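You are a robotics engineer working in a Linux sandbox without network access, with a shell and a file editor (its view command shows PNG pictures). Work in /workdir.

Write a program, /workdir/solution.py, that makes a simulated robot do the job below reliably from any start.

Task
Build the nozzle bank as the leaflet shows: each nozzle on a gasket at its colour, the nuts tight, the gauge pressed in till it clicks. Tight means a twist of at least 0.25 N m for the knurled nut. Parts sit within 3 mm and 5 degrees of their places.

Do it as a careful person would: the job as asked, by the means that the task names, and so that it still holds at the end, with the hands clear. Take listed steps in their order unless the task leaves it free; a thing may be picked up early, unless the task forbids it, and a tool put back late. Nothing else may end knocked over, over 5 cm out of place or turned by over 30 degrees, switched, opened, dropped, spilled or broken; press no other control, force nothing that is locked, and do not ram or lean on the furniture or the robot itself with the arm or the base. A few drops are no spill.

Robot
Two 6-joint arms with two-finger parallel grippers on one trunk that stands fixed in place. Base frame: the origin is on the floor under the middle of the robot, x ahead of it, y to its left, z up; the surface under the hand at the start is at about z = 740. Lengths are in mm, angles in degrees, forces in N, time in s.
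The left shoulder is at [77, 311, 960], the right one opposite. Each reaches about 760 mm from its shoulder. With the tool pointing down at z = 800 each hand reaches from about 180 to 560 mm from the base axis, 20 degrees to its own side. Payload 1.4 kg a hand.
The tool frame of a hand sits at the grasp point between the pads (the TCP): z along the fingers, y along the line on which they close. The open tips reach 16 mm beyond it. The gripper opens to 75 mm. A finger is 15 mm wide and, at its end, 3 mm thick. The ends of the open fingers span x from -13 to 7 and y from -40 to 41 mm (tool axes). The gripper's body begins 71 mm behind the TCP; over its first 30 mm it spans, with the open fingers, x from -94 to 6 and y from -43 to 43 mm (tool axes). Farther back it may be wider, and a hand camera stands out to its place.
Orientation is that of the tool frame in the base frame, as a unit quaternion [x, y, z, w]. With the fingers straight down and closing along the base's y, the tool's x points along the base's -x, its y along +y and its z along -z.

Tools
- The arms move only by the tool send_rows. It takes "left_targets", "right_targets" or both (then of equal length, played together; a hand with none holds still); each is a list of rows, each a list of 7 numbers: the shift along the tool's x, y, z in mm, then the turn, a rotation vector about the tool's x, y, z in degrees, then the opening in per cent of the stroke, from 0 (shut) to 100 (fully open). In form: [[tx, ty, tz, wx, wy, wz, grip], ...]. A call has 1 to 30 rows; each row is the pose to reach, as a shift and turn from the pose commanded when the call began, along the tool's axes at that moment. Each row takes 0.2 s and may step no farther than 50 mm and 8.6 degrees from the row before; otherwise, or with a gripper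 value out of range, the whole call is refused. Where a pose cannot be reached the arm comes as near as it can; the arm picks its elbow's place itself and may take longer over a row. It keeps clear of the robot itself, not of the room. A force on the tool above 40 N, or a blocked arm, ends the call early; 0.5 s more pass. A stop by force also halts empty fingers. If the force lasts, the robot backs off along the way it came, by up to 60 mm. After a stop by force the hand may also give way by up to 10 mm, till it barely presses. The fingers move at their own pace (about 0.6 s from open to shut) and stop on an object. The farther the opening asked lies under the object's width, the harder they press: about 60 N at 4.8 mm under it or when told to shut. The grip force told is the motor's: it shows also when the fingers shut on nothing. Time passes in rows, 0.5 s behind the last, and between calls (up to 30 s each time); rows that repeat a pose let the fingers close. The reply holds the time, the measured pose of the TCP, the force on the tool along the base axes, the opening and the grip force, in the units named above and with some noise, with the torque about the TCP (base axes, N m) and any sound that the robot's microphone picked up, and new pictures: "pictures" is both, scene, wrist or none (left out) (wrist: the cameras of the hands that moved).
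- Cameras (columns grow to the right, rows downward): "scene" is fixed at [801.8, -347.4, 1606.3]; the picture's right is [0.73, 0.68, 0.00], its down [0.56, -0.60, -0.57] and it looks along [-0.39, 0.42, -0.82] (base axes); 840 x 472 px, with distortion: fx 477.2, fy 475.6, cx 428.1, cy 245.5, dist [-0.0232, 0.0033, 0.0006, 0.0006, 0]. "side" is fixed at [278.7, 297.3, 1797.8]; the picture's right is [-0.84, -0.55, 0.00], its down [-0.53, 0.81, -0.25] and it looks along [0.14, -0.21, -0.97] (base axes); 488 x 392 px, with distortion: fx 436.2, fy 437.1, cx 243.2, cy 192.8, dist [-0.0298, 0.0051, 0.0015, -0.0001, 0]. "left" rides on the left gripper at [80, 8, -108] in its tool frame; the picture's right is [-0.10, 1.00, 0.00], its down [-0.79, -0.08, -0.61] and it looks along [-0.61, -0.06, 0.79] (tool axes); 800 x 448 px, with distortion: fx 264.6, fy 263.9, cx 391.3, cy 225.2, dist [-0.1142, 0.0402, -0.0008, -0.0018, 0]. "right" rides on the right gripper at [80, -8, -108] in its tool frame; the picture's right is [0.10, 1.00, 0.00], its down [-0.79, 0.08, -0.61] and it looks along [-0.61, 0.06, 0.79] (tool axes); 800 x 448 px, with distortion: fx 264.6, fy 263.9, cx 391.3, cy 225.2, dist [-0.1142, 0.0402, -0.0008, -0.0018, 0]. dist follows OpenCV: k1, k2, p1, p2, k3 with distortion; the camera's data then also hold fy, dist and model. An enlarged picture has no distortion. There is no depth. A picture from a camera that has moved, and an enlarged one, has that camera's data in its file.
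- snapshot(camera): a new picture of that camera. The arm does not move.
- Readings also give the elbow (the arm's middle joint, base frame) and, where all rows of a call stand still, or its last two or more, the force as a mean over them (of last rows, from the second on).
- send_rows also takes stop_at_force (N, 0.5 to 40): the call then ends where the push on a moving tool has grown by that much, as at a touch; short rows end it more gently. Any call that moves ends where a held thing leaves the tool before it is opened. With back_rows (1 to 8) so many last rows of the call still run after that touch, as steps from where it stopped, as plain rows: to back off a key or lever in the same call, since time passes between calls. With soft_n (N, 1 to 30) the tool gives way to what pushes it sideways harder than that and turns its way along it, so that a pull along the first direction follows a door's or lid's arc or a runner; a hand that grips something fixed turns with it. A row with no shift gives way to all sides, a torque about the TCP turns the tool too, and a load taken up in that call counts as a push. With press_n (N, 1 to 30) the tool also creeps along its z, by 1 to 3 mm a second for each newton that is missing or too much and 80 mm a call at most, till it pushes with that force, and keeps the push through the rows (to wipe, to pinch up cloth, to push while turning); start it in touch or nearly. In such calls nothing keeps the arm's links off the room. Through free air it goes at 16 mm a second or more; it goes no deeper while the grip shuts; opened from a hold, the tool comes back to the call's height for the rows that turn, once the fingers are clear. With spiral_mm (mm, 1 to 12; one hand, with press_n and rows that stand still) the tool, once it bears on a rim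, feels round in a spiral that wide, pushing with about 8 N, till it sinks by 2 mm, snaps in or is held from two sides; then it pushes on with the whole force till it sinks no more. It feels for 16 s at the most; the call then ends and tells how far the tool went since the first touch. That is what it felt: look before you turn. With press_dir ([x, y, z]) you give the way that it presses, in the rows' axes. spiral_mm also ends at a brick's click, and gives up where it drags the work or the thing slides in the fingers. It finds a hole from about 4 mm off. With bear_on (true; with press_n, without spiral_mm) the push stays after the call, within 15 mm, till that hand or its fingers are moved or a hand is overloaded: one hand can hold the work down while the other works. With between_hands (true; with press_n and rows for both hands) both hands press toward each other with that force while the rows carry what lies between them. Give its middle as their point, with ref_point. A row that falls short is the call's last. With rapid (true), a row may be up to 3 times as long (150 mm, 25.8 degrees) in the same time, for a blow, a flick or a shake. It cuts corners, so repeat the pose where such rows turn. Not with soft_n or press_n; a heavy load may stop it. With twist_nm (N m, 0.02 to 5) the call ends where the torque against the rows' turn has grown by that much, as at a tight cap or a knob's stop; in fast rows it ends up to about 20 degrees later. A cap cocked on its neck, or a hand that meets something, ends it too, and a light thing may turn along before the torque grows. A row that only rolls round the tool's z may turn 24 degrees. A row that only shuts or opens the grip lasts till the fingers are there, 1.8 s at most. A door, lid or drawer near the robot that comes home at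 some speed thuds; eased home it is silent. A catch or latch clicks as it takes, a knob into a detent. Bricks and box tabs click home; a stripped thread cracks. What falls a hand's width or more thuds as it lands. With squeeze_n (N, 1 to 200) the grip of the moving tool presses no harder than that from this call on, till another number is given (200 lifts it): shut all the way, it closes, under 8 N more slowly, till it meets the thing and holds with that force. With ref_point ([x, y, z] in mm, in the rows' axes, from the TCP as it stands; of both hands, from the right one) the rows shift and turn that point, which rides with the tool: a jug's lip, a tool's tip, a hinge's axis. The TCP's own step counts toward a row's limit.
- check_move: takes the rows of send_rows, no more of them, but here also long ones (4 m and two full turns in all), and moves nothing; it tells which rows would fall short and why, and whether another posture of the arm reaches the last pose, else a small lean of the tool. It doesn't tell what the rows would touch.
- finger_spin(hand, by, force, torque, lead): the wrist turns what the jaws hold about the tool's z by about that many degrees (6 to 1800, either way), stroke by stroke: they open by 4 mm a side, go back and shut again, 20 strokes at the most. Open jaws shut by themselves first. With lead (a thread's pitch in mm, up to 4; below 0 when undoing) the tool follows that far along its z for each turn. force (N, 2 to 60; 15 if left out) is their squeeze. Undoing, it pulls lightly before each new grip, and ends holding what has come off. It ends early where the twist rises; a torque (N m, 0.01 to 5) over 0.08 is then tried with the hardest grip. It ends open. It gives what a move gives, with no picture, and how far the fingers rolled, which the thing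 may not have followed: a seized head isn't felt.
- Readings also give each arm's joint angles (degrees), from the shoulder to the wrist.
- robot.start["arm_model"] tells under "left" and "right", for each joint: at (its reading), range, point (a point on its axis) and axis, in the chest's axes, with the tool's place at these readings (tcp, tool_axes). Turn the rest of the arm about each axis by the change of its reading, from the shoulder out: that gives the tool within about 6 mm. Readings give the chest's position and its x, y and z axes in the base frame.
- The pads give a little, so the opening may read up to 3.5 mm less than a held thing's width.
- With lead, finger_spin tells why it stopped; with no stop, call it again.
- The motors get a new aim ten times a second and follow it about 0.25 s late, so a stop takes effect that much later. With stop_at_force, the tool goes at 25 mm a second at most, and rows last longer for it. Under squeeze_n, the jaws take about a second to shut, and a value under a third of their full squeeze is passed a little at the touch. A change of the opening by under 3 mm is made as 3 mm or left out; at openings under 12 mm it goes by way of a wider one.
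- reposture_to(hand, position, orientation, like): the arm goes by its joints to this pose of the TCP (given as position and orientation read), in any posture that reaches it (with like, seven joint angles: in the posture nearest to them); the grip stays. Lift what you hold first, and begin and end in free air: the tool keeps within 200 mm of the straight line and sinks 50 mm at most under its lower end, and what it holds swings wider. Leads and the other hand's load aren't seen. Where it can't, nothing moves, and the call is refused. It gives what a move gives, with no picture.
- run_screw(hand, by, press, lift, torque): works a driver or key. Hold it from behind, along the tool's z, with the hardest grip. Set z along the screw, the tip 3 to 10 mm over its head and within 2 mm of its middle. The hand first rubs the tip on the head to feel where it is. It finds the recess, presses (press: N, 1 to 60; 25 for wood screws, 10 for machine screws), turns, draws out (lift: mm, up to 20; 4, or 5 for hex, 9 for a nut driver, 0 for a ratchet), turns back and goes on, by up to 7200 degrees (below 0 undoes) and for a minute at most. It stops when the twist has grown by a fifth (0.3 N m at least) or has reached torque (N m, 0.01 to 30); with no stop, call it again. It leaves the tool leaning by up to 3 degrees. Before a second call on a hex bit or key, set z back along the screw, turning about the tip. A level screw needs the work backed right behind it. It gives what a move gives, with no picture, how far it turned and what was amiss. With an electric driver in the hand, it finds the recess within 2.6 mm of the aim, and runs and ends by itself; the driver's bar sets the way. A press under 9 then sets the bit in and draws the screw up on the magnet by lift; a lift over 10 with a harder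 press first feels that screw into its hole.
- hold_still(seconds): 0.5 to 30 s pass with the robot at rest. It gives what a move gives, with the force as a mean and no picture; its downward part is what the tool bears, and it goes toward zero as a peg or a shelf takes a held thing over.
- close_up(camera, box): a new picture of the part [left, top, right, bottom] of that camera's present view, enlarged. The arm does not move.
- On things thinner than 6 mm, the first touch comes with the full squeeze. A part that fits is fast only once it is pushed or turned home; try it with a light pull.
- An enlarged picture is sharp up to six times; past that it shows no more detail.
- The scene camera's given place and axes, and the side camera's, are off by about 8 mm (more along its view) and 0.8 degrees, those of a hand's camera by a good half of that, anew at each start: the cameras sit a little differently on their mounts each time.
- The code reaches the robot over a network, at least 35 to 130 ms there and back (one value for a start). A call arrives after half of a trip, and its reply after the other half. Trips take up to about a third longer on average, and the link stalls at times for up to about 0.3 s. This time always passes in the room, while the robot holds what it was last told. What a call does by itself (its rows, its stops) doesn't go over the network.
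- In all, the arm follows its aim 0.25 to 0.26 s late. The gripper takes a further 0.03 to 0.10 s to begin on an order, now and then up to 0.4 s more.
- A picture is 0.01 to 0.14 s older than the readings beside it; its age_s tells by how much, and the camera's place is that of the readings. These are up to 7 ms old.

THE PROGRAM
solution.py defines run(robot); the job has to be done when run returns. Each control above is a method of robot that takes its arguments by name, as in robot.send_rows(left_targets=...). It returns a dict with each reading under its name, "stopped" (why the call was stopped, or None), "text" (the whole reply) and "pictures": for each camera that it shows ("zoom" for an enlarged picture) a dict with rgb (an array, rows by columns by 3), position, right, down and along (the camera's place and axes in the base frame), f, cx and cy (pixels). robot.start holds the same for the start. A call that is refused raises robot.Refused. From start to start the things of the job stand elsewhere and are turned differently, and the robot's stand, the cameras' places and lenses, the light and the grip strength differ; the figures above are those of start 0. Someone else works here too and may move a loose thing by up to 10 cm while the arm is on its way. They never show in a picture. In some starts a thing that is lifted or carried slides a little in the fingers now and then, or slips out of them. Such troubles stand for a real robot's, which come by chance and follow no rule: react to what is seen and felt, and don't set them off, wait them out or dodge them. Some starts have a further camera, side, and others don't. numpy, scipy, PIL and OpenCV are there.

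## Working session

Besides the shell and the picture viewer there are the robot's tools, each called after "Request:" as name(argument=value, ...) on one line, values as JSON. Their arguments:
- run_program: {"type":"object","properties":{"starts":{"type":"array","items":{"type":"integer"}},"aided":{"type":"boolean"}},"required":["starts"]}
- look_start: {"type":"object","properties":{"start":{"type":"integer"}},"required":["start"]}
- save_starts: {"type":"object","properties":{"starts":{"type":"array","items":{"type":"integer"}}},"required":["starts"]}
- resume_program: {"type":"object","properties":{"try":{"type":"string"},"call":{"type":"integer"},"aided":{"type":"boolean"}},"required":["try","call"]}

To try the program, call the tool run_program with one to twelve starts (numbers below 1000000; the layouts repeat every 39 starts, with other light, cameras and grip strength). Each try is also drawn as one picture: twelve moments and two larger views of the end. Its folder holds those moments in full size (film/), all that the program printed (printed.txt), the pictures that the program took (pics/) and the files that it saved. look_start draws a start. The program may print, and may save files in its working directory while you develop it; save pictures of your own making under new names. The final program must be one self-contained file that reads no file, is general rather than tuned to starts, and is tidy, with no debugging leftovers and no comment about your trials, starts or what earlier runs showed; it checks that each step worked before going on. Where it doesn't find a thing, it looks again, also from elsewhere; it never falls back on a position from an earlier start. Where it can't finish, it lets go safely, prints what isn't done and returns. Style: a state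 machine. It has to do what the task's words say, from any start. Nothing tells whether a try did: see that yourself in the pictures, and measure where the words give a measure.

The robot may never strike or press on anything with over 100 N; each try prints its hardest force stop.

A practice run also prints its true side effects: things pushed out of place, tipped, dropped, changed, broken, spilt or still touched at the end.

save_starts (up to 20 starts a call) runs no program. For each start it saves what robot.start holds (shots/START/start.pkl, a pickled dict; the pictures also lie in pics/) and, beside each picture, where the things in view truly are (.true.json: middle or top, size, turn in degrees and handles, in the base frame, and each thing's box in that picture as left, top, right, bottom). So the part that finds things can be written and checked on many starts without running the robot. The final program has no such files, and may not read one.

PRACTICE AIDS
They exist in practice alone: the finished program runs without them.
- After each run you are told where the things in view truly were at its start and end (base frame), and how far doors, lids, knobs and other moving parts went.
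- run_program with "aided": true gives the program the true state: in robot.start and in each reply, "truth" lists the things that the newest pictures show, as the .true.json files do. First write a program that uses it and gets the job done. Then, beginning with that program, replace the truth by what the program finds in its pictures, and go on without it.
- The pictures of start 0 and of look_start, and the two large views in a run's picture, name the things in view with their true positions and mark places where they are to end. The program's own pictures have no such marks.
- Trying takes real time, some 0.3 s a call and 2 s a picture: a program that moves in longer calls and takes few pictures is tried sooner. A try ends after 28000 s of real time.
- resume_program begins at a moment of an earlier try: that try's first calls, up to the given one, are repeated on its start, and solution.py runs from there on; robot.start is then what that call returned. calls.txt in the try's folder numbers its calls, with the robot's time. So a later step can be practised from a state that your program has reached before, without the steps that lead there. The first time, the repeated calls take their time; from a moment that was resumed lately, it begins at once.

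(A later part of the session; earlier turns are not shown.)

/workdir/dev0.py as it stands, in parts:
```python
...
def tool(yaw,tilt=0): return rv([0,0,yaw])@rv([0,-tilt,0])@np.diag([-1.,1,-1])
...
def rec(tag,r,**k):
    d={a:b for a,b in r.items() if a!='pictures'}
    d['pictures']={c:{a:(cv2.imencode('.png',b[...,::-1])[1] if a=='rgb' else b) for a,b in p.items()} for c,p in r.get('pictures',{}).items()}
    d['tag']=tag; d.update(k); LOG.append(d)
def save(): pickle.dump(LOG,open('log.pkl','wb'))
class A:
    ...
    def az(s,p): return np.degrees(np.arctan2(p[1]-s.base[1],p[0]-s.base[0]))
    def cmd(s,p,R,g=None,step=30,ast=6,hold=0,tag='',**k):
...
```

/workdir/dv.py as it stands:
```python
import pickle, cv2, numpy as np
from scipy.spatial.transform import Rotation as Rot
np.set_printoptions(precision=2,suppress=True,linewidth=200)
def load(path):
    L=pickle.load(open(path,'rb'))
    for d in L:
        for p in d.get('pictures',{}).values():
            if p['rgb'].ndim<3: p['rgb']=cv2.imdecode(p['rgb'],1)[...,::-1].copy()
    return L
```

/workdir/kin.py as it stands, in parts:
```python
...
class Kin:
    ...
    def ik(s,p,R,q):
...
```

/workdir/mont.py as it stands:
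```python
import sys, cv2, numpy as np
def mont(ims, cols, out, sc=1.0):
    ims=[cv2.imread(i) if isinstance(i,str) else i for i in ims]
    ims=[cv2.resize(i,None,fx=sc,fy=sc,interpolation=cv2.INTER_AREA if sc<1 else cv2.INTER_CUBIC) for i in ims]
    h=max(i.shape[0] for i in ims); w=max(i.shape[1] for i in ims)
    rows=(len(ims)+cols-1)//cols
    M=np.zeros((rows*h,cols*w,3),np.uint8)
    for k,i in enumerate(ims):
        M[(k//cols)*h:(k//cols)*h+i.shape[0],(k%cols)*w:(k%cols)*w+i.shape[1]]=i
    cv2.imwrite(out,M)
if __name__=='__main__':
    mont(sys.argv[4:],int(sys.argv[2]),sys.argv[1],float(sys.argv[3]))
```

View /workdir/v/a.png

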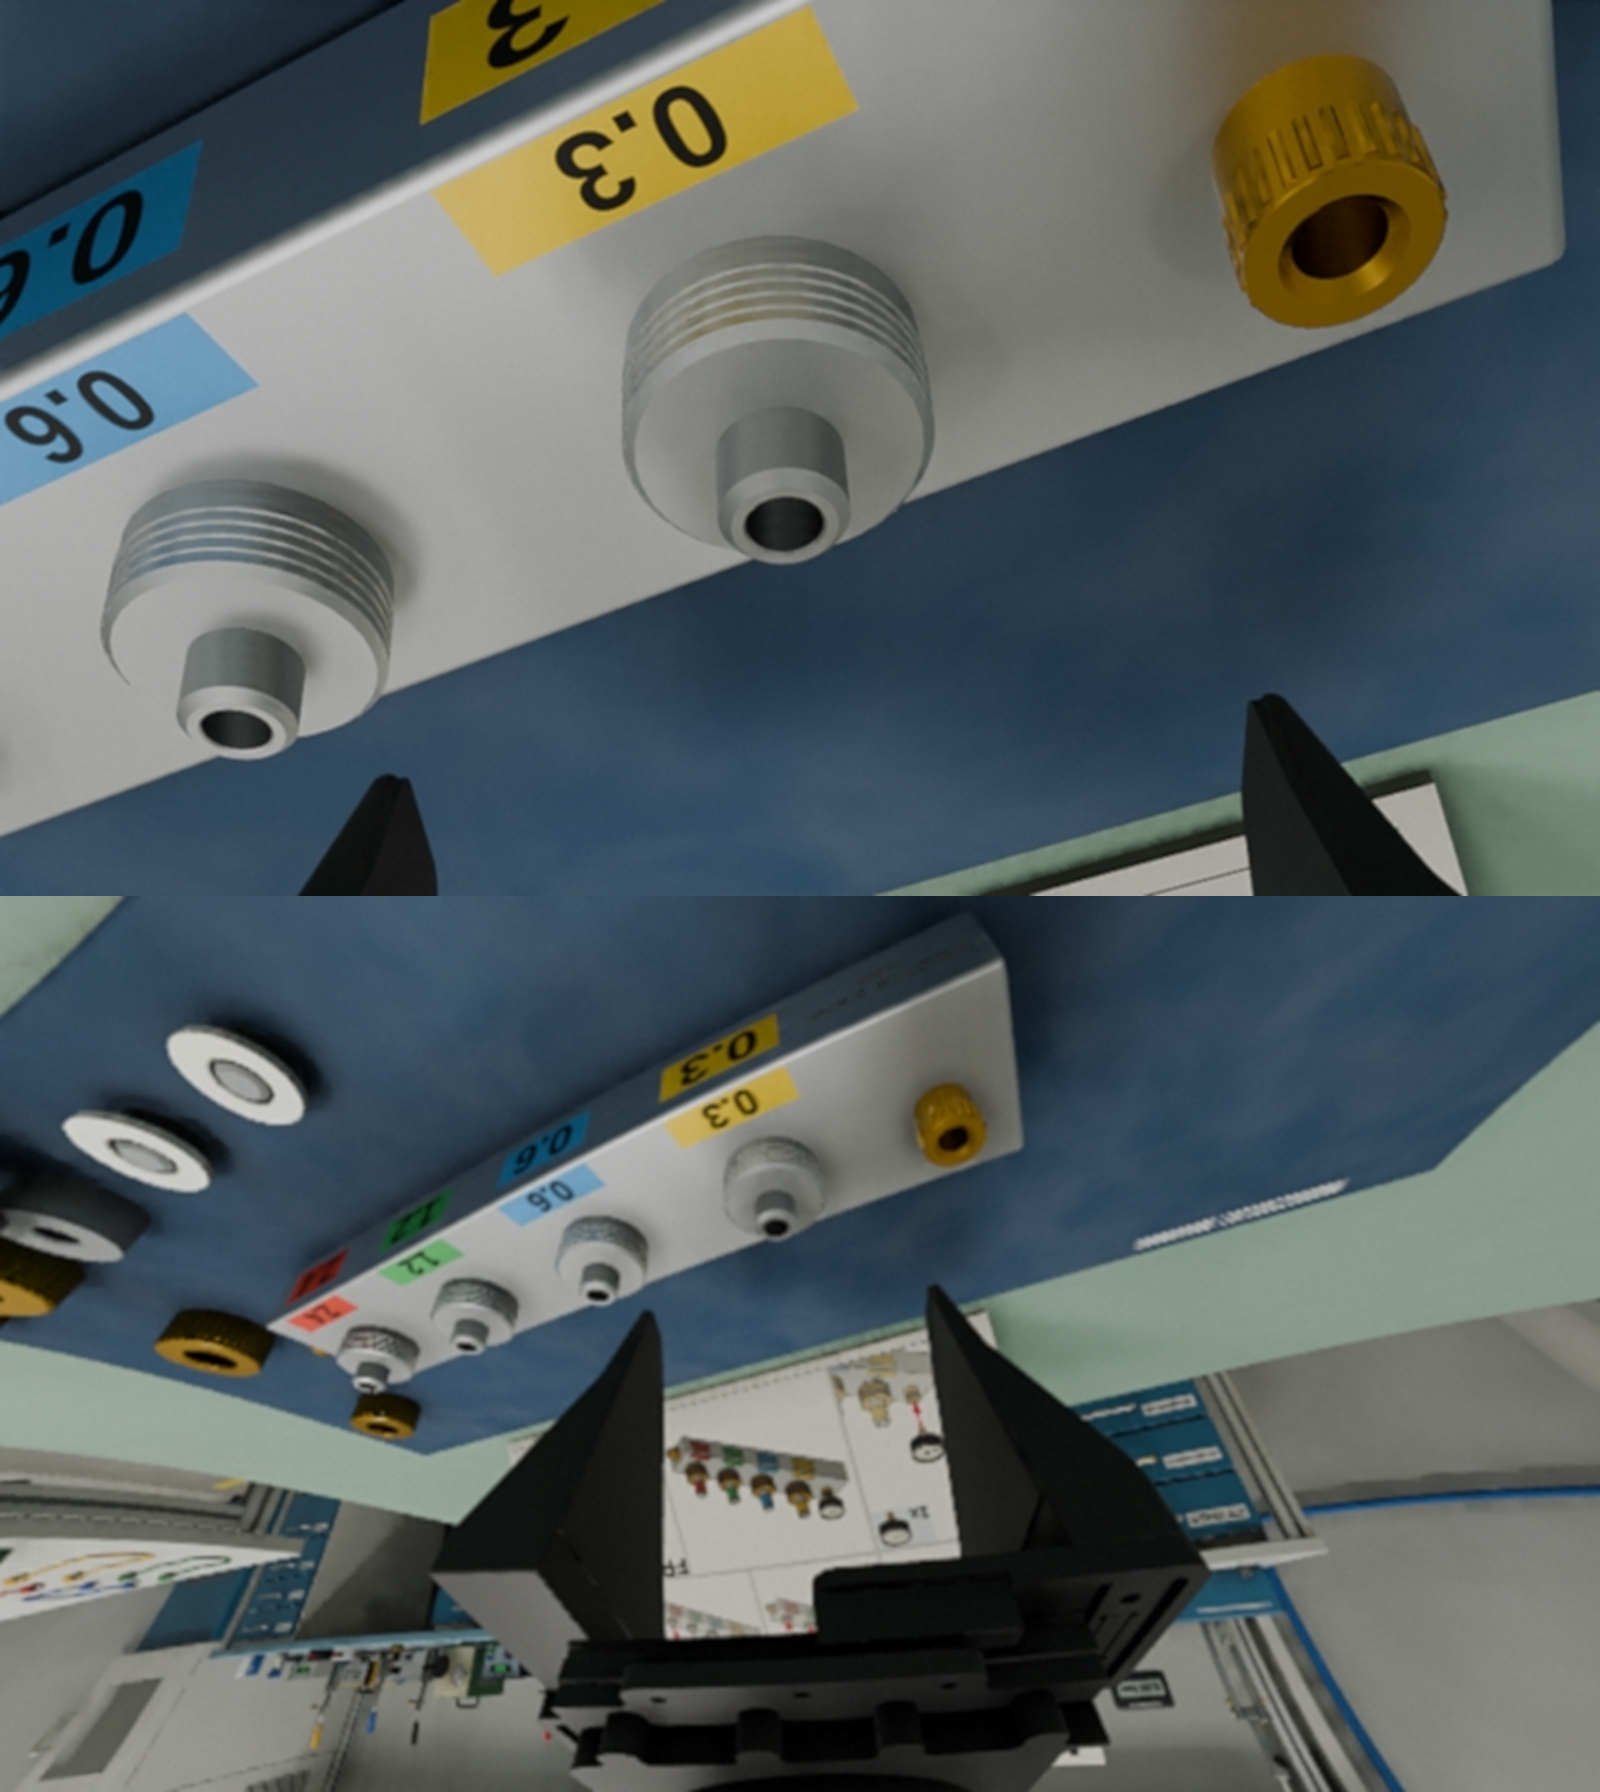

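```bash
cd /workdir; cat > geo0.py <<'E'
from dv import *
import json
from scipy.optimize import least_squares
def cam(p): return np.array([p['right'],p['down'],p['along']]).T, np.array(p['position'])
def back(p,u,v,z):
    R,c=cam(p); d=R@np.array([(u-p['cx'])/p['f'],(v-p['cy'])/p['f'],1]); return c+d*(z-c[2])/d[2]
p=json.load(open('runs/003_start5/pics/006_zoom.json'))
for n,(u,v,z) in dict(sp4=(1313,992,808),sp3=(1283,1057,808),sp2=(1247,1127,808),sp1=(1210,1205,808),sock=(1175,1287,798),c1=(1115,1333,784),c2=(1231,1352,784),c3=(1289,990,784),c4=(1375,998,784),b1=(1232,1389,748),g1=(1370,1319,761),g0=(1340,1403,761),g2=(1433,1138,761),g3=(1454,1079,761)).items():
    print(n,back(p,u-840,v-950,z))
p=json.load(open('runs/003_start5/pics/007_zoom.json'))
for n,(u,v,z) in dict(sp1=(316,1486,808),sock=(249,1650,798),c1=(127,1738,784),c2=(361,1778,784),b1=(363,1859,748),b0=(131,1818,748),l1=(381,1610,784),l2=(421,1616,784),l3=(459,1520,784),l4=(422,1514,784),g1=(641,1714,761)).items():
    print(n,back(p,u,v-1425,z))
E
python3 geo0.py
```

```text
sp4 [ 557.13 -130.13  808.  ]
sp3 [554.51 -57.27 808.  ]
sp2 [554.07  13.46 808.  ]
sp1 [551.98  83.31 808.  ]
sock [552.58 138.85 798.  ]
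c1 [577.4 165.5 784. ]
c2 [513.87 163.85 784.  ]
c3 [ 584.97 -162.31  784.  ]
c4 [ 525.56 -166.92  784.  ]
b1 [518.2  158.01 748.  ]
g1 [456.44 102.5  761.  ]
g0 [455.76 164.55 761.  ]
g2 [459.2  -58.29 761.  ]
g3 [ 459.98 -120.93  761.  ]
sp1 [553.41  82.54 808.  ]
sock [553.19 137.92 798.  ]
c1 [579.06 163.35 784.  ]
c2 [514.7  162.27 784.  ]
b1 [518.24 158.74 748.  ]
b0 [584.1  159.75 748.  ]
l1 [529.88 101.65 784.  ]
l2 [518.48 101.29 784.  ]
l3 [520.25  61.61 784.  ]
l4 [531.23  61.7  784.  ]
g1 [456.54 101.4  761.  ]
```

```bash
cd /workdir; cat > fitdev.py <<'E'
from dv import *
from scipy.optimize import least_squares
def rv(v): return Rot.from_rotvec(np.radians(v)).as_matrix()
def lg(R): return np.degrees(Rot.from_matrix(R).as_rotvec())
class View:
    def __init__(s,p):
        s.rgb=p['rgb']; s.R=Rot.from_matrix(np.array([p['right'],p['down'],p['along']]).T).as_matrix(); s.c=np.array(p['position'],float)
        s.f=np.array([p['f'],p.get('fy',p['f'])]); s.pp=np.array([p['cx'],p['cy']]); s.d=p.get('dist')
        s.lab=cv2.GaussianBlur(cv2.cvtColor(s.rgb.astype(np.float32)/255,cv2.COLOR_RGB2Lab),(0,0),0.7)
    def pix(s,C):
        z=np.maximum(C[:,2:],1); x=C[:,:2]/z
        if s.d is not None:
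            k1,k2,p1,p2,_=s.d; a,b=x[:,0],x[:,1]; r2=a*a+b*b; k=1+k1*r2+k2*r2*r2
            x=np.c_[a*k+2*p1*a*b+p2*(r2+2*a*a),b*k+p1*(r2+2*b*b)+2*p2*a*b]
        return x*s.f+s.pp
    def proj(s,P,R=None,c=None):
        if R is None: R,c=s.R,s.c
        return s.pix((np.atleast_2d(P)-c)@R)
def circ(x,y,z,r,n=48,a0=0,a1=360):
    a=np.radians(np.linspace(a0,a1,n,endpoint=False)); return np.c_[x+r*np.cos(a),y+r*np.sin(a),z+0*a],np.c_[-np.sin(a),np.cos(a),0*a]
def seg(a,b,n=10):
    a,b=np.array(a,float),np.array(b,float); t=(np.arange(n)+.5)/n; t=.05+.9*t
    return a+t[:,None]*(b-a),np.tile((b-a)/np.linalg.norm(b-a),(n,1))
def hidden(P,eye,cyls,boxes,eps=0.25):
    D=eye-P; H=np.zeros(len(P),bool); Dz=np.where(abs(D[:,2])<1e-6,1e-6,D[:,2])
    for x,y,r,z0,z1 in cyls:
        ta,tb=(z0+eps-P[:,2])/Dz,(z1-eps-P[:,2])/Dz; t0,t1=np.clip(np.minimum(ta,tb),0,1),np.clip(np.maximum(ta,tb),0,1)
        o=P[:,:2]-[x,y]; t=np.clip(-(o*D[:,:2]).sum(1)/((D[:,:2]**2).sum(1)+1e-9),t0,t1)
        H|=(t1>t0)&(np.linalg.norm(o+t[:,None]*D[:,:2],axis=1)<r-eps)
    for lo,hi in boxes:
        DD=np.where(abs(D)<1e-6,1e-6,D); a,b=(np.array(lo)+eps-P)/DD,(np.array(hi)-eps-P)/DD
        H|=np.maximum(np.minimum(a,b).max(1),0)<np.minimum(np.maximum(a,b).min(1),1)
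    return H
def side(x,y,r,z0,z1,eye,n=4):
    d=eye[:2]-[x,y]; a=np.arctan2(d[1],d[0]); b=np.arccos(min(1,r/np.linalg.norm(d)))
    return [seg([x+r*np.cos(a+k*b),y+r*np.sin(a+k*b),z0],[x+r*np.cos(a+k*b),y+r*np.sin(a+k*b),z1],n) for k in (-1,1)]
def match(v,uv,nrm,w):
    s=np.arange(-w-1,w+1.01,0.5); tan=nrm[:,::-1]*[1,-1]; prof=0
    for o in (-1,0,1):
        M=(uv[:,None]+s[None,:,None]*nrm[:,None]+o*tan[:,None]).astype(np.float32)
        prof=prof+cv2.remap(v.lab,M[...,0],M[...,1],cv2.INTER_LINEAR,borderMode=cv2.BORDER_REPLICATE)/3
    g=np.linalg.norm(prof[:,2:]-prof[:,:-2],axis=2); s=s[1:-1]
    pk=(g[:,1:-1]>=g[:,:-2])&(g[:,1:-1]>g[:,2:])
    sc=np.where(pk,np.sqrt(g[:,1:-1])*np.exp(-.5*(s[1:-1]/(.6*w))**2),0); k=sc.argmax(1)+1; i=np.arange(len(uv))
    a,b,c=g[i,k-1],g[i,k],g[i,k+1]
    off=s[k]+.5*np.clip(.5*(a-c)/np.minimum(a-2*b+c,-1e-6),-.5,.5)
    return off,np.where(sc.max(1)>0,b,0)
def bundle(views,model,par,free,poses,ws=(8,5,3,2,2),show=None,verbose=True):
    """views: list of (View, pose index). poses: list of [R,c] camera in model frame"""
    for w in ws:
        obs=[]
        for v,k in views:
            R,c=poses[k]; P,T,cy,bx=model(par,c)
            uv=v.proj(P,R,c); t=v.proj(P+.01*T,R,c)-uv; t/=np.linalg.norm(t,axis=1)[:,None]+1e-12; n=t[:,::-1]*[1,-1]
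            h,W=v.rgb.shape[:2]; C=(P-c)@R
            ok=~hidden(P,c,cy,bx)&(uv[:,0]>3)&(uv[:,0]<W-4)&(uv[:,1]>3)&(uv[:,1]<h-4)&(C[:,2]>.4*np.linalg.norm(C,axis=1))
            off,g=match(v,uv,n,w); ok&=g>1.5
            obs.append((v,k,ok,(uv+off[:,None]*n)[ok],n[ok],np.minimum(1,g[ok]/6)))
        def res(x):
            p=dict(par); p.update({k:par[k]+x[i] for i,k in enumerate(free)}); out=[x[:len(free)]*.02]
            for v,k,ok,m,n,wt in obs:
                d=x[len(free)+6*k:][:6]; R,c=rv(d[:3])@poses[k][0],poses[k][1]+d[3:]
                P=model(p,c)[0][ok]; out.append(((v.proj(P,R,c)-m)*n).sum(1)*wt)
            return np.concatenate(out+[x[len(free):]*.003])
        r=least_squares(res,np.zeros(len(free)+6*len(poses)),loss='cauchy',f_scale=w/6,max_nfev=12,diff_step=None); x=r.x
        for i,k in enumerate(free): par[k]+=x[i]
        for k in range(len(poses)):
            d=x[len(free)+6*k:][:6]; poses[k]=[rv(d[:3])@poses[k][0],poses[k][1]+d[3:]]
        if verbose: print(w,np.median(abs(r.fun)).round(3),len(r.fun))
    return par,poses
def draw(v,model,par,pose,sc=2):
    R,c=pose; P,T,cy,bx=model(par,c); uv=v.proj(P,R,c); C=(P-c)@R; ok=~hidden(P,c,cy,bx)&(C[:,2]>.3*np.linalg.norm(C,axis=1))
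    im=cv2.resize(v.rgb[...,::-1],None,fx=sc,fy=sc,interpolation=cv2.INTER_CUBIC)
    for u in uv[ok]:
        if abs(u).max()<5000: cv2.circle(im,tuple(np.round(((u+.5)*sc-.5)*8).astype(int)),9,(255,0,255),-1,cv2.LINE_AA,3)
    return im
def pnp(v,P,uv,R,c):
    def res(d): return np.r_[(v.proj(np.array(P,float),rv(d[:3])@R,c+d[3:])-uv).ravel(),d*.02]
    d=least_squares(res,np.zeros(6)).x; return [rv(d[:3])@R,c+d[3:]]
E
cat > geo1.py <<'E'
from fitdev import *
import json
from mont import mont
def pic(path):
    p=json.load(open(path+'.json')); p['rgb']=cv2.imread(path+'.png')[...,::-1].copy(); return View(p)
par=dict(H=36,x0=-83,pitch=70,yb=6,rb=15,zb=47,rb2=14,zb2=48,rs=6.2,zs=59,rs2=5,rbore=3.5,xs=-138,ys=6,rk=9.5,zk=50,rk2=6,lw=20,ly0=-28,ly1=-16,lz0=10,lz1=26,sw=20,W=32,L=165,top=60)
def model(p,eye):
    E=[];cy=[];H=p['H']
    for i in range(4):
        x=p['x0']+i*p['pitch'];y=p['yb']
        E+=[circ(x,y,p['top'],p['rbore'],24),circ(x,y,p['top'],p['rs2'],24),circ(x,y,p['zs'],p['rs'],24),circ(x,y,p['zb2'],p['rs'],24),circ(x,y,p['zb2'],p['rb2']),circ(x,y,p['zb'],p['rb']),circ(x,y,H,p['rb'])]
        E+=side(x,y,p['rs'],p['zb2'],p['zs'],eye)+side(x,y,p['rb'],H,p['zb'],eye)
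        cy+=[(x,y,p['rb'],H,p['zb']),(x,y,p['rb2'],H,p['zb2']),(x,y,p['rs'],H,p['zs']),(x,y,p['rs2'],H,p['top'])]
        q=[[x-p['lw'],p['ly0'],H],[x+p['lw'],p['ly0'],H],[x+p['lw'],p['ly1'],H],[x-p['lw'],p['ly1'],H]]
        E+=[seg(q[k],q[k-1],12 if k%2 else 6) for k in range(4)]
        q=[[x-p['sw'],-p['W'],p['lz0']],[x+p['sw'],-p['W'],p['lz0']],[x+p['sw'],-p['W'],p['lz1']],[x-p['sw'],-p['W'],p['lz1']]]
        E+=[seg(q[k],q[k-1],12 if k%2 else 6) for k in range(4)]
    x,y=p['xs'],p['ys']
    E+=[circ(x,y,p['zk'],p['rk']),circ(x,y,p['zk'],p['rk2']),circ(x,y,H,p['rk'])]+side(x,y,p['rk'],H,p['zk'],eye); cy+=[(x,y,p['rk'],H,p['zk'])]
    e=.45;L,W=p['L']-e,p['W']-e;q=[[-L,-W,H-e],[L,-W,H-e],[L,W,H-e],[-L,W,H-e]]
    E+=[seg(q[k],q[k-1],60 if k%2 else 12) for k in (0,2,3)]
    return np.vstack([e[0] for e in E]),np.vstack([e[1] for e in E]),cy,[([-L,-W,0],[L,W,H-e])]
Rb=rv([0,0,-90]);tb=np.array([546,11+8.5,748])
A=[pic('runs/004_start5/pics/'+n) for n in ('051_left','052_zoom','049_left','050_zoom')]+[pic('runs/003_start5/pics/'+n) for n in ('006_zoom','007_zoom')]
def nom(v): return Rb.T@v.R,Rb.T@(v.c-tb)
S=[[-83+70*i,6,60] for i in range(4)]
poses=[pnp(A[0],S+[[-138,6,50],[-165,32,36],[-165,-32,36],[-103,-16,36],[-63,-16,36]],np.array([[774,1225],[596,1294],[467,1346],[368,1386],[953,1137],[1023,1144],[1004,960],[797,1097],[682,1148]])/2-[0,448],*nom(A[0])),
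 pnp(A[2],S+[[-138,6,50],[-165,32,36],[-165,-32,36],[165,-32,36]],np.array([[386,1472],[307,1508],[246,1535],[201,1555],[460,1433],[492,1442],[485,1360],[156,1531]])-[0,1344],*nom(A[2])),
 pnp(A[4],S+[[-138,6,50],[-165,32,36],[-165,-32,36],[165,32,36],[165,-32,36]],np.array([(1210,1205),(1247,1127),(1283,1057),(1313,992),(1175,1287),(1115,1333),(1231,1352),(1289,990),(1375,998)])-[840,950],*nom(A[4]))]
V=[(A[0],0),(A[1],0),(A[2],1),(A[3],1),(A[4],2),(A[5],2)]
if __name__=='__main__':
  free=[k for k in par if k not in('W','top')]
  par,poses=bundle(V,model,par,free,poses,ws=(8,6,5,4,3,2,2))
  print({k:round(float(v),2) for k,v in par.items()})
  mont([draw(A[k],model,par,poses[k//2]) for k in (1,5)],1,'v/a.png')
  for k in range(3): print(lg(Rb@poses[k][0]@A[2*k].R.T),Rb@poses[k][1]+tb-A[2*k].c)
E
time python3 geo1.py
```

```text
8 0.762 5679
6 0.431 5921
5 0.353 5944
4 0.328 5921
3 0.318 5867
2 0.296 5717
2 0.294 5694
{'H': 36.43, 'x0': -82.13, 'pitch': 70.13, 'yb': 4.46, 'rb': 16.24, 'zb': 48.88, 'rb2': 16.31, 'zb2': 48.97, 'rs': 6.03, 'zs': 57.99, 'rs2': 3.88, 'rbore': 3.88, 'xs': -139.37, 'ys': 4.26, 'rk': 8.89, 'zk': 52.35, 'rk2': 5.81, 'lw': 19.99, 'ly0': -29.63, 'ly1': -18.69, 'lz0': 10.91, 'lz1': 29.33, 'sw': 20.1, 'W': 32.0, 'L': 162.49, 'top': 60.0}
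[ 1.41 -1.33  1.67] [-5.37 -9.74 -0.96]
[ 1.47 -1.06  1.63] [-4.79 -9.93 -0.98]
[ 0.6   0.4  -0.79] [ 8.95 16.85  8.3 ]
real	0m37.034s
user	0m44.261s
sys	0m0.113s
```

View /workdir/v/a.png

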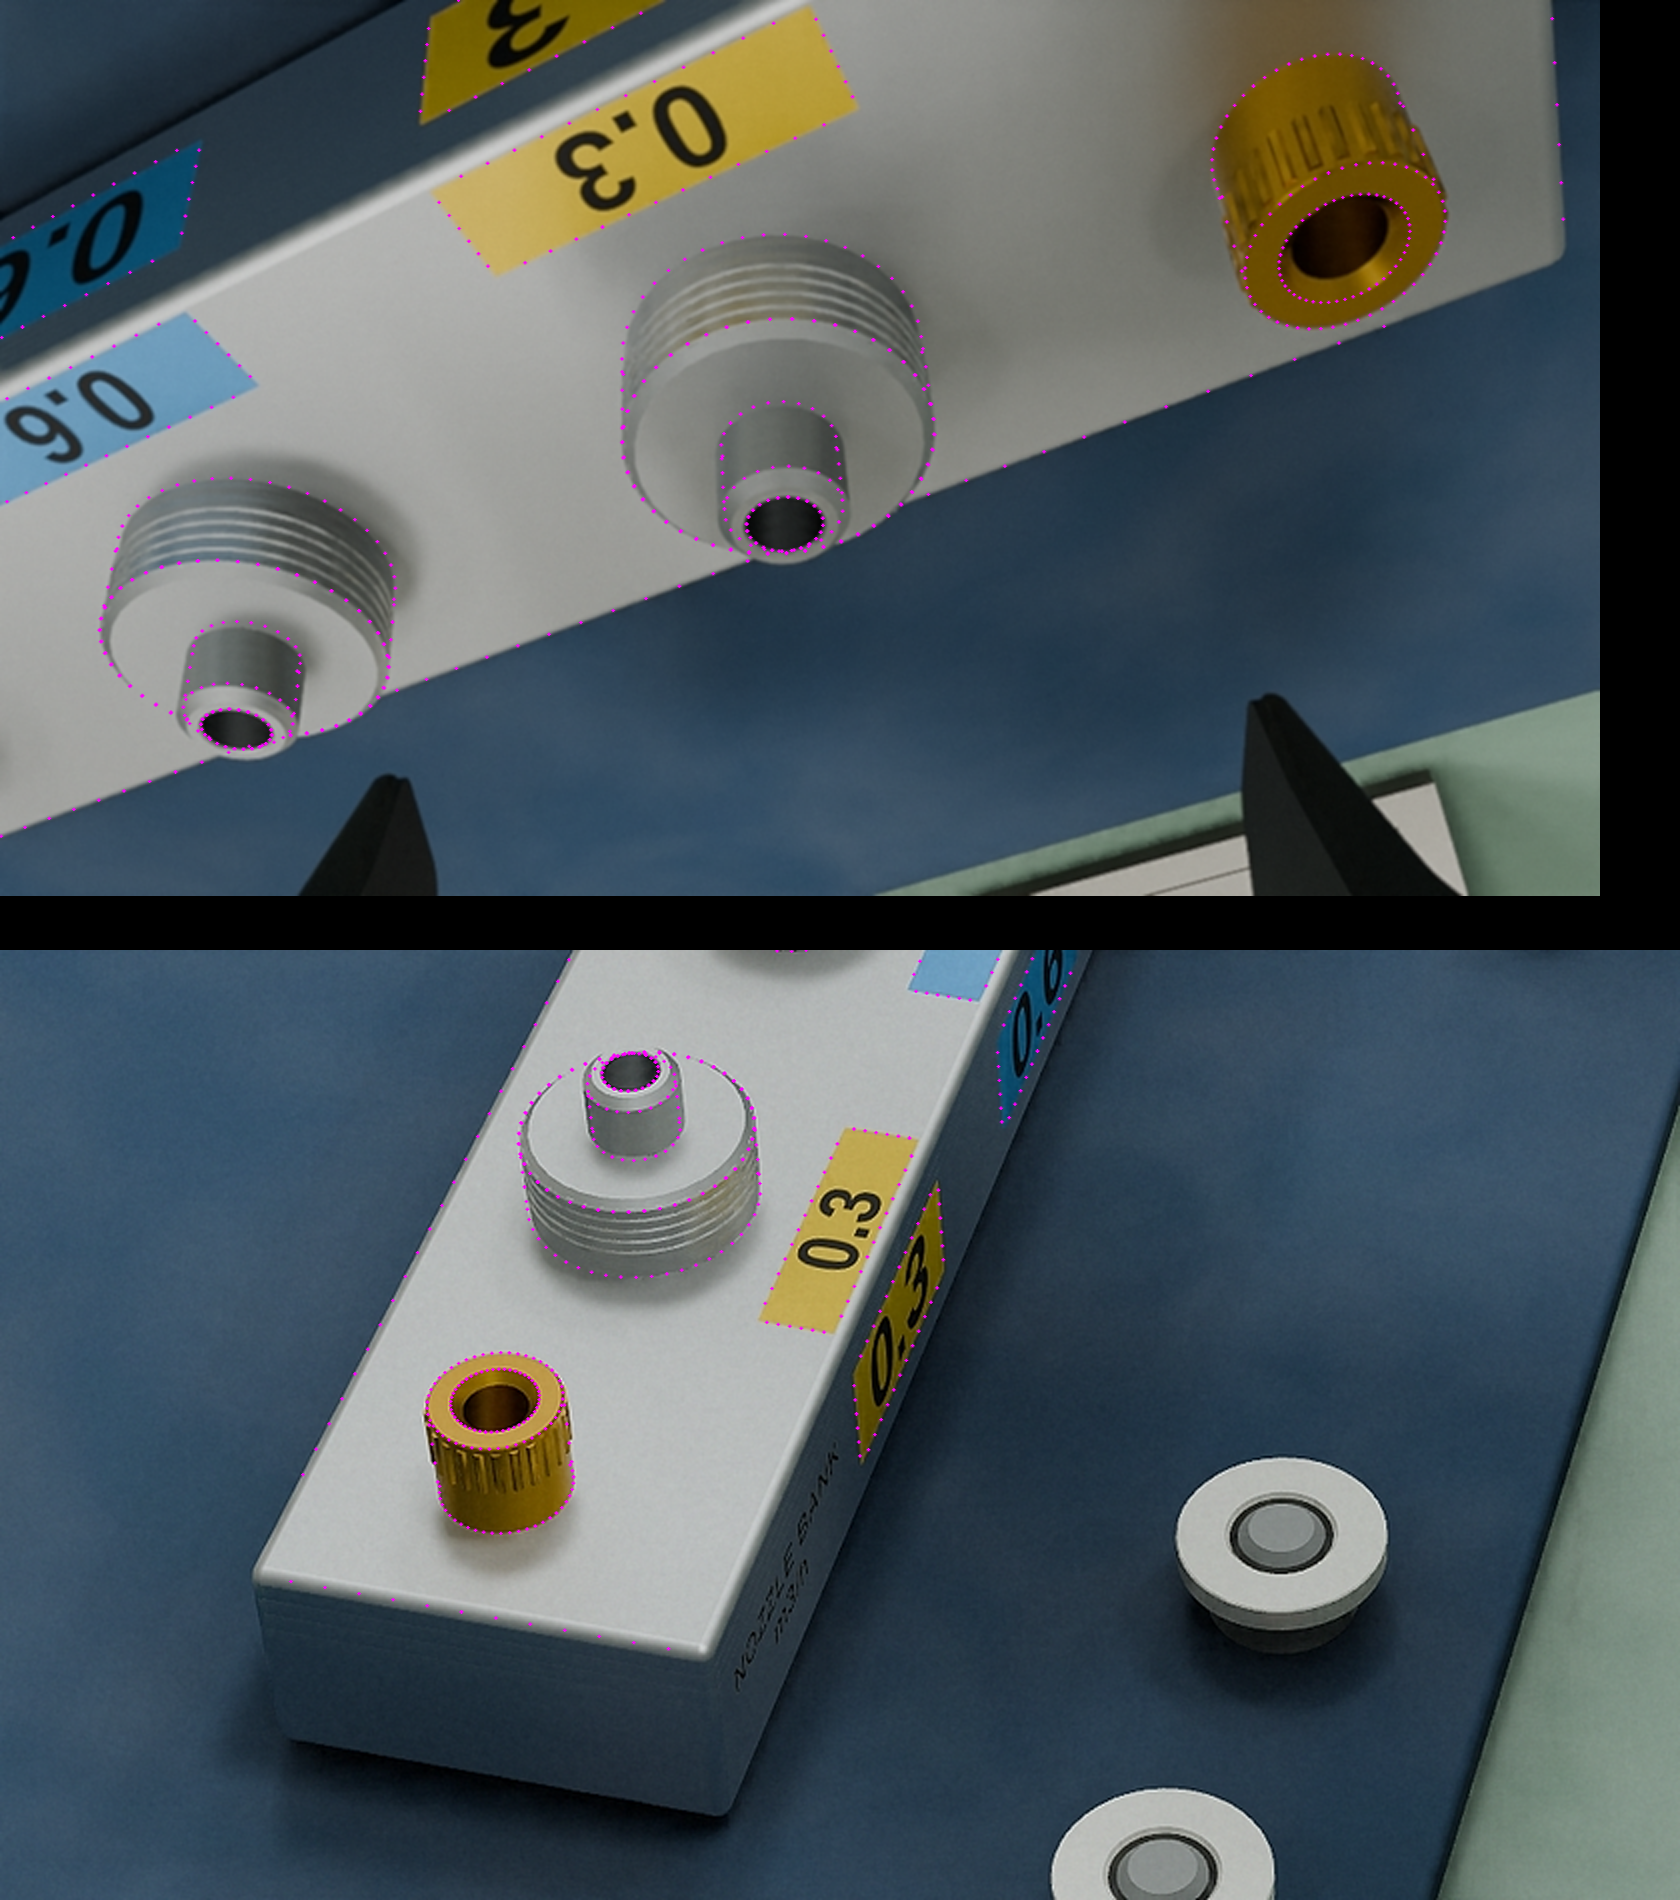

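```bash
cd /workdir; cat dev0.py kin.py | sed '/^if __name__/,$d' > solution.py; cat >> solution.py <<'E'
def run(robot):
    try:
        rec('start',robot.start)
        T={}
        for t in robot.start['truth']: T.setdefault(t['name'],[]).append(np.array(t['centre']))
        L,R=A(robot,'left'),A(robot,'right')
        B=T['manifold block'][0]
        rng=np.random.default_rng(int(B[0]))
        L.cmd([250,380,960],tool(0));R.cmd([250,-380,960],tool(0))
        for a,sg in ((L,1),(R,-1)):
            K=Kin(robot.start['arm_model'][a.h],np.array(robot.start['chest position']))
            n=0
            while n<24:
                p=np.array([rng.uniform(250,560),sg*rng.uniform(-120,330),rng.uniform(850,940)])
                tl=rng.uniform(-25,25);dy=rng.uniform(-80,80) if n%2 else rng.uniform(-20,20)
                Rt=tool(a.az(p)+dy,tl)
                q,e=K.ik(p,Rt,[0,40,80,60,90,0])
                if e>.5 or (q<K.rng[:,0]+6).any() or (q>K.rng[:,1]-6).any() or q[2]<30: continue
                c=p+Rt@[80,0,-108];d=Rt@[-.61,0,.79];hit=c+d*(760-c[2])/d[2]
                if abs(hit[0]-B[0]+30)>110 or abs(hit[1]-B[1])>230: continue
                n+=1
                a.cmd(p,Rt,hold=2,pictures='wrist',tag='cal')
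            a.cmd([250,sg*380,960],tool(0))
        p=np.array([B[0],B[1]+210,860]);Rt=tool(L.az(p)-20,15)
        L.cmd(p,Rt,g=0);L.cmd(p-[0,0,78],Rt,step=10)
        for k in range(10): L.cmd(L.cp+[0,-13,0],Rt,step=4,hold=2,tag='push')
        L.cmd(L.cp+[0,30,0],Rt);L.cmd(L.cp+[0,0,120],Rt,pictures='both')
    finally: save()
E
```

```text
(no output)
```

Request:
run_program(starts=[21], aided=true)

```text
start 21: the program ran to its end; ended at 164 s after 66 calls; force stops 0; side effects: none; picture: runs/005_start21/film.png
truly, at the start (base frame, mm): manifold block middle [493.0, 47.0, 778.0], turned -90.0 degrees; white gasket middle [400.0, 223.0, 759.0], turned -90.0 degrees; yellow nozzle middle [460.0, 290.0, 769.0], turned -90.0 degrees; white gasket middle [400.0, 161.0, 759.0], turned -90.0 degrees; blue nozzle middle [390.0, 394.0, 769.0], turned 95.0 degrees; white gasket middle [400.0, 2.0, 759.0], turned -90.0 degrees; green nozzle middle [329.0, 270.0, 761.0], turned 41.0 degrees; white gasket middle [400.0, -60.0, 759.0], turned -90.0 degrees; red nozzle middle [460.0, 360.0, 769.0], turned -90.0 degrees; knurled nut middle [415.0, -209.0, 758.0], turned -69.0 degrees; knurled nut middle [357.0, -307.0, 755.0], turned 15.0 degrees; knurled nut middle [517.0, -193.0, 758.0], turned 98.0 degrees; knurled nut middle [523.0, -290.0, 758.0], turned -135.0 degrees; vacuum gauge middle [341.0, -128.0, 759.0], turned 139.0 degrees; nozzle bank board middle [518.0, 55.0, 754.0], turned -90.0 degrees
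truly, at the end (base frame, mm): manifold block middle [493.0, 44.0, 778.0], turned -90.0 degrees; white gasket middle [400.0, 223.0, 759.0], turned -90.0 degrees; yellow nozzle middle [460.0, 290.0, 769.0], turned -90.0 degrees; white gasket middle [400.0, 161.0, 759.0], turned -90.0 degrees; blue nozzle middle [390.0, 394.0, 769.0], turned 95.0 degrees; white gasket middle [400.0, 2.0, 759.0], turned -90.0 degrees; green nozzle middle [329.0, 270.0, 761.0], turned 41.0 degrees; white gasket middle [400.0, -60.0, 759.0], turned -90.0 degrees; red nozzle middle [460.0, 360.0, 769.0], turned -90.0 degrees; knurled nut middle [415.0, -209.0, 758.0], turned -69.0 degrees; knurled nut middle [357.0, -307.0, 755.0], turned 15.0 degrees; knurled nut middle [517.0, -193.0, 758.0], turned 98.0 degrees; knurled nut middle [523.0, -290.0, 758.0], turned -136.0 degrees; vacuum gauge middle [341.0, -128.0, 759.0], turned 139.0 degrees; nozzle bank board middle [518.0, 55.0, 754.0], turned -90.0 degrees; nozzle bank leaflet middle [784.0, 48.0, 873.0], turned -90.0 degrees
-0.3] F [ 1.6  1.1 -1.3] M [-1. -5. -5.] w 75.0 q [-18.6  -4.9   0.  114.6  70.6  90.  -18.1] None
 left t 142.1 cmd [493. 257. 860.] err [-5.9  5.4  3.1] rot [0.5 0.5 0.5] F [-9.2  0.7  0.7] M [ 3. 13.  7.] w 0.0 q [  5.2  34.7   0.   85.2  46.5  85.5 -19.4] None
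 left t 144.2 cmd [493. 257. 782.] err [1.5 2.7 8.6] rot [ 0.6 -0.4  0.4] F [-0.8  0.7  2. ] M [ 2. 10.  8.] w 0.0 q [  5.5  41.7   0.   91.2  32.5  85.5 -19.3] None
push left t 146.0 cmd [493. 244. 782.] err [-0.4  3.6  6. ] rot [ 0.4 -0.2 -0.3] F [-2.3  1.3  1.7] M [ 3.  5. -5.] w 0.0 q [  7.   42.1   0.   91.2  32.4  85.5 -18.4] None
push left t 147.8 cmd [493. 231. 782.] err [-3.   2.3  4. ] rot [-0.   0.3 -0.3] F [-3.9  1.7  1.4] M [-4.  6. -7.] w 0.0 q [  8.8  42.5   0.   91.   32.4  85.5 -16.7] None
push left t 149.5 cmd [493. 218. 782.] err [-2.2  8.4  4.3] rot [ 0.6  0.2 -0. ] F [-6.1  2.8  1.4] M [-11. -17. -10.] w 0.0 q [ 10.   42.8   0.   90.3  32.8  86.6 -15.4] None
push left t 151.3 cmd [493. 205. 782.] err [-2.5 19.9  4.8] rot [2.8 0.2 0.9] F [-6.   4.9  2. ] M [-10. -10.  -4.] w 0.0 q [ 11.   43.1   0.   89.6  33.5  89.1 -14.1] None
push left t 153.1 cmd [493. 192. 782.] err [-2.6 31.5  5.4] rot [5.2 0.4 1.6] F [-6.6  7.3  1.9] M [-12. -19.   1.] w 0.0 q [ 12.   43.7   0.   88.5  34.7  91.6 -12.9] None
push left t 154.8 cmd [493. 179. 782.] err [-2.7 43.3  5.6] rot [7.2 0.6 2.2] F [-6.4  8.9  2.6] M [-11. -17.  -4.] w 0.0 q [ 12.9  44.3   0.   87.4  35.8  94.  -11.8] None
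push left t 156.6 cmd [493. 166. 782.] err [-2.6 55.2  6.1] rot [9.4 0.7 2.9] F [-5.7 11.9  3.4] M [-10. -16.   0.] w 0.0 q [ 13.8  44.9   0.   86.4  36.9  96.3 -10.7] None
push left t 158.3 cmd [493. 153. 782.] err [-2.8 67.3  6.6] rot [11.6  0.9  3.5] F [-6.5 13.3  4. ] M [ -9. -13.   6.] w 0.0 q [14.8 45.8  0.  84.8 38.5 98.7 -9.5] None
push left t 160.1 cmd [493. 140. 782.] err [-2.6 78.8  7.1] rot [14.1  1.1  4. ] F [-0.7 14.5  3.9] M [ -6. -12.   4.] w 0.0 q [ 15.7  46.8   0.   83.2  40.2 101.2  -8.4] None
push left t 161.8 cmd [493. 127. 782.] err [-3.  90.7  7.3] rot [15.9  1.3  4.7] F [-5.6 18.   3.3] M [ -6. -16.   9.] w 0.0 q [ 16.5  47.8   0.   81.7  41.7 103.3  -7.3] None
 left t 162.6 cmd [493. 157. 782.] err [-2.6 63.3  7.1] rot [13.8  1.1  3.6] F [4.7 7.1 6.3] M [23. -1. 17.] w 0.0 q [ 15.5  46.6   0.   83.6  39.7 100.8  -9.1] None
 left t 164.1 cmd [493. 157. 902.] err [ -1.    3.3 -10.7] rot [ 1.4  0.3 -0.4] F [-2.8  1.1 -2.9] M [  7. -18.  -5.] w 0.0 q [18.4 39.3  0.  71.2 55.4 89.2 -7.8] None
```

```bash
cd /workdir; cat > col0.py <<'E'
from fitdev import *
import json
for s in range(0,29,2):
    st=pickle.load(open(f'shots/{s}/start.pkl','rb')); T={}
    for c in st['pictures']:
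        for x in json.load(open(f'shots/{s}/pics/000_{c}.true.json'))['things']: T[x['name']]=x
    g=[x for x in json.load(open(f'shots/{s}/pics/000_side.true.json'))['things'] if 'gasket' in x['name']]
    gx=g[0]['centre'][0]; by=T['manifold block']['centre'][1]
    out=''
    for c in ('scene','left','right'):
        v=View(st['pictures'][c]); h,w=v.rgb.shape[:2]
        def samp(x0,x1,y0,y1,z):
            P=np.array([[x,y,z] for x in np.linspace(x0,x1,15) for y in np.linspace(y0,y1,40)]); uv=v.proj(P).round().astype(int)
            ok=(uv[:,0]>0)&(uv[:,0]<w)&(uv[:,1]>0)&(uv[:,1]<h); col=v.rgb[uv[ok,1],uv[ok,0]].astype(float); col=col[col.max(1)>45]
            if len(col)<10: return np.zeros(3)+1
            return np.median(col,0)
        t=samp(gx-200,gx-70,-350,350,740); b=samp(gx,gx+200,-250,330,748)
        f=lambda k:'%3d %3d %3d (%5.2f %5.2f)'%(*k,np.log(k[0]/k[1]),np.log(k[2]/k[1]))
        out+=' | '+f(t)+' '+f(b)
    print('%2d'%s,out)
E
python3 col0.py; python3 mont.py v/a.png 4 0.5 $(ls runs/005_start21/pics/0[0-6][0-9]_{left,right}.png | sed -n '3~3p' | head -16)
```

```text
 0  | 156 170 154 (-0.09 -0.10)  70  93 113 (-0.28  0.19) | 162 178 161 (-0.09 -0.10)  74  99 117 (-0.29  0.17) | 168 182 163 (-0.08 -0.11)  74  99 119 (-0.29  0.18)
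 2  | 161 180 174 (-0.11 -0.03)  78 108 139 (-0.33  0.25) | 151 164 156 (-0.08 -0.05)  70  98 125 (-0.34  0.24) | 164 181 172 (-0.10 -0.05)  82 114 144 (-0.33  0.23)
 4  | 169 173 157 (-0.02 -0.10)  71  88 106 (-0.21  0.19) | 167 177 161 (-0.06 -0.09)  83 104 125 (-0.23  0.18) | 172 183 163 (-0.06 -0.12)  76  97 116 (-0.24  0.18)
 6  | 184 202 201 (-0.09 -0.00)  80 115 148 (-0.36  0.25) | 199 217 207 (-0.09 -0.05)  92 129 161 (-0.34  0.22) | 188 202 193 (-0.07 -0.05)  79 111 141 (-0.34  0.24)
 8  | 164 180 174 (-0.09 -0.03)  78 103 130 (-0.28  0.23) | 172 189 179 (-0.09 -0.05)  69  95 120 (-0.32  0.23) | 171 181 168 (-0.06 -0.07)  79 101 125 (-0.25  0.21)
10  | 178 190 173 (-0.07 -0.09)  74 100 124 (-0.31  0.21) | 165 177 157 (-0.07 -0.12)  62  86 104 (-0.33  0.19) | 149 167 157 (-0.11 -0.06)  57  82 106 (-0.36  0.26)
12  | 185 199 188 (-0.07 -0.06)  84 113 136 (-0.30  0.19) | 169 180 165 (-0.06 -0.09)  73 100 120 (-0.31  0.18) | 142 159 149 (-0.11 -0.06)  65  91 112 (-0.34  0.21)
14  | 145 156 137 (-0.07 -0.13)  57  78  95 (-0.31  0.20) | 132 142 129 (-0.07 -0.10)  49  68  84 (-0.33  0.21) | 141 156 140 (-0.10 -0.11)  54  75  93 (-0.33  0.22)
16  | 160 176 166 (-0.10 -0.06)  74 104 127 (-0.34  0.20) | 166 186 178 (-0.11 -0.04)  67  97 118 (-0.37  0.20) | 182 198 183 (-0.08 -0.08)  76 105 124 (-0.32  0.17)
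18  | 179 182 168 (-0.02 -0.08)  97 117 138 (-0.19  0.17) | 109 119 112 (-0.09 -0.06)  60  75  92 (-0.22  0.20) | 166 178 170 (-0.07 -0.05)  88 113 135 (-0.25  0.18)
20  | 169 183 175 (-0.08 -0.04)  77 106 137 (-0.32  0.26) | 171 190 183 (-0.11 -0.04)  75 107 139 (-0.36  0.26) | 191 210 201 (-0.09 -0.04)  87 120 154 (-0.32  0.25)
22  | 165 181 172 (-0.09 -0.05)  79 106 133 (-0.29  0.23) | 175 191 182 (-0.09 -0.05)  87 115 143 (-0.28  0.22) | 153 181 174 (-0.17 -0.04)  69 101 130 (-0.38  0.25)
24  | 181 187 170 (-0.03 -0.10)  94 117 139 (-0.22  0.17) | 168 181 173 (-0.07 -0.05)  81 107 133 (-0.28  0.22) | 141 152 142 (-0.07 -0.07)  58  77  96 (-0.28  0.22)
26  | 143 155 140 (-0.08 -0.10)  60  80  96 (-0.29  0.18) | 165 185 170 (-0.11 -0.08)  73 100 120 (-0.31  0.18) | 178 194 171 (-0.09 -0.13)  84 103 117 (-0.20  0.13)
28  | 165 180 169 (-0.09 -0.06)  68  94 121 (-0.32  0.25) | 149 152 138 (-0.02 -0.10)  69  83 100 (-0.18  0.19) | 166 188 173 (-0.12 -0.08)  70  94 113 (-0.29  0.18)
```

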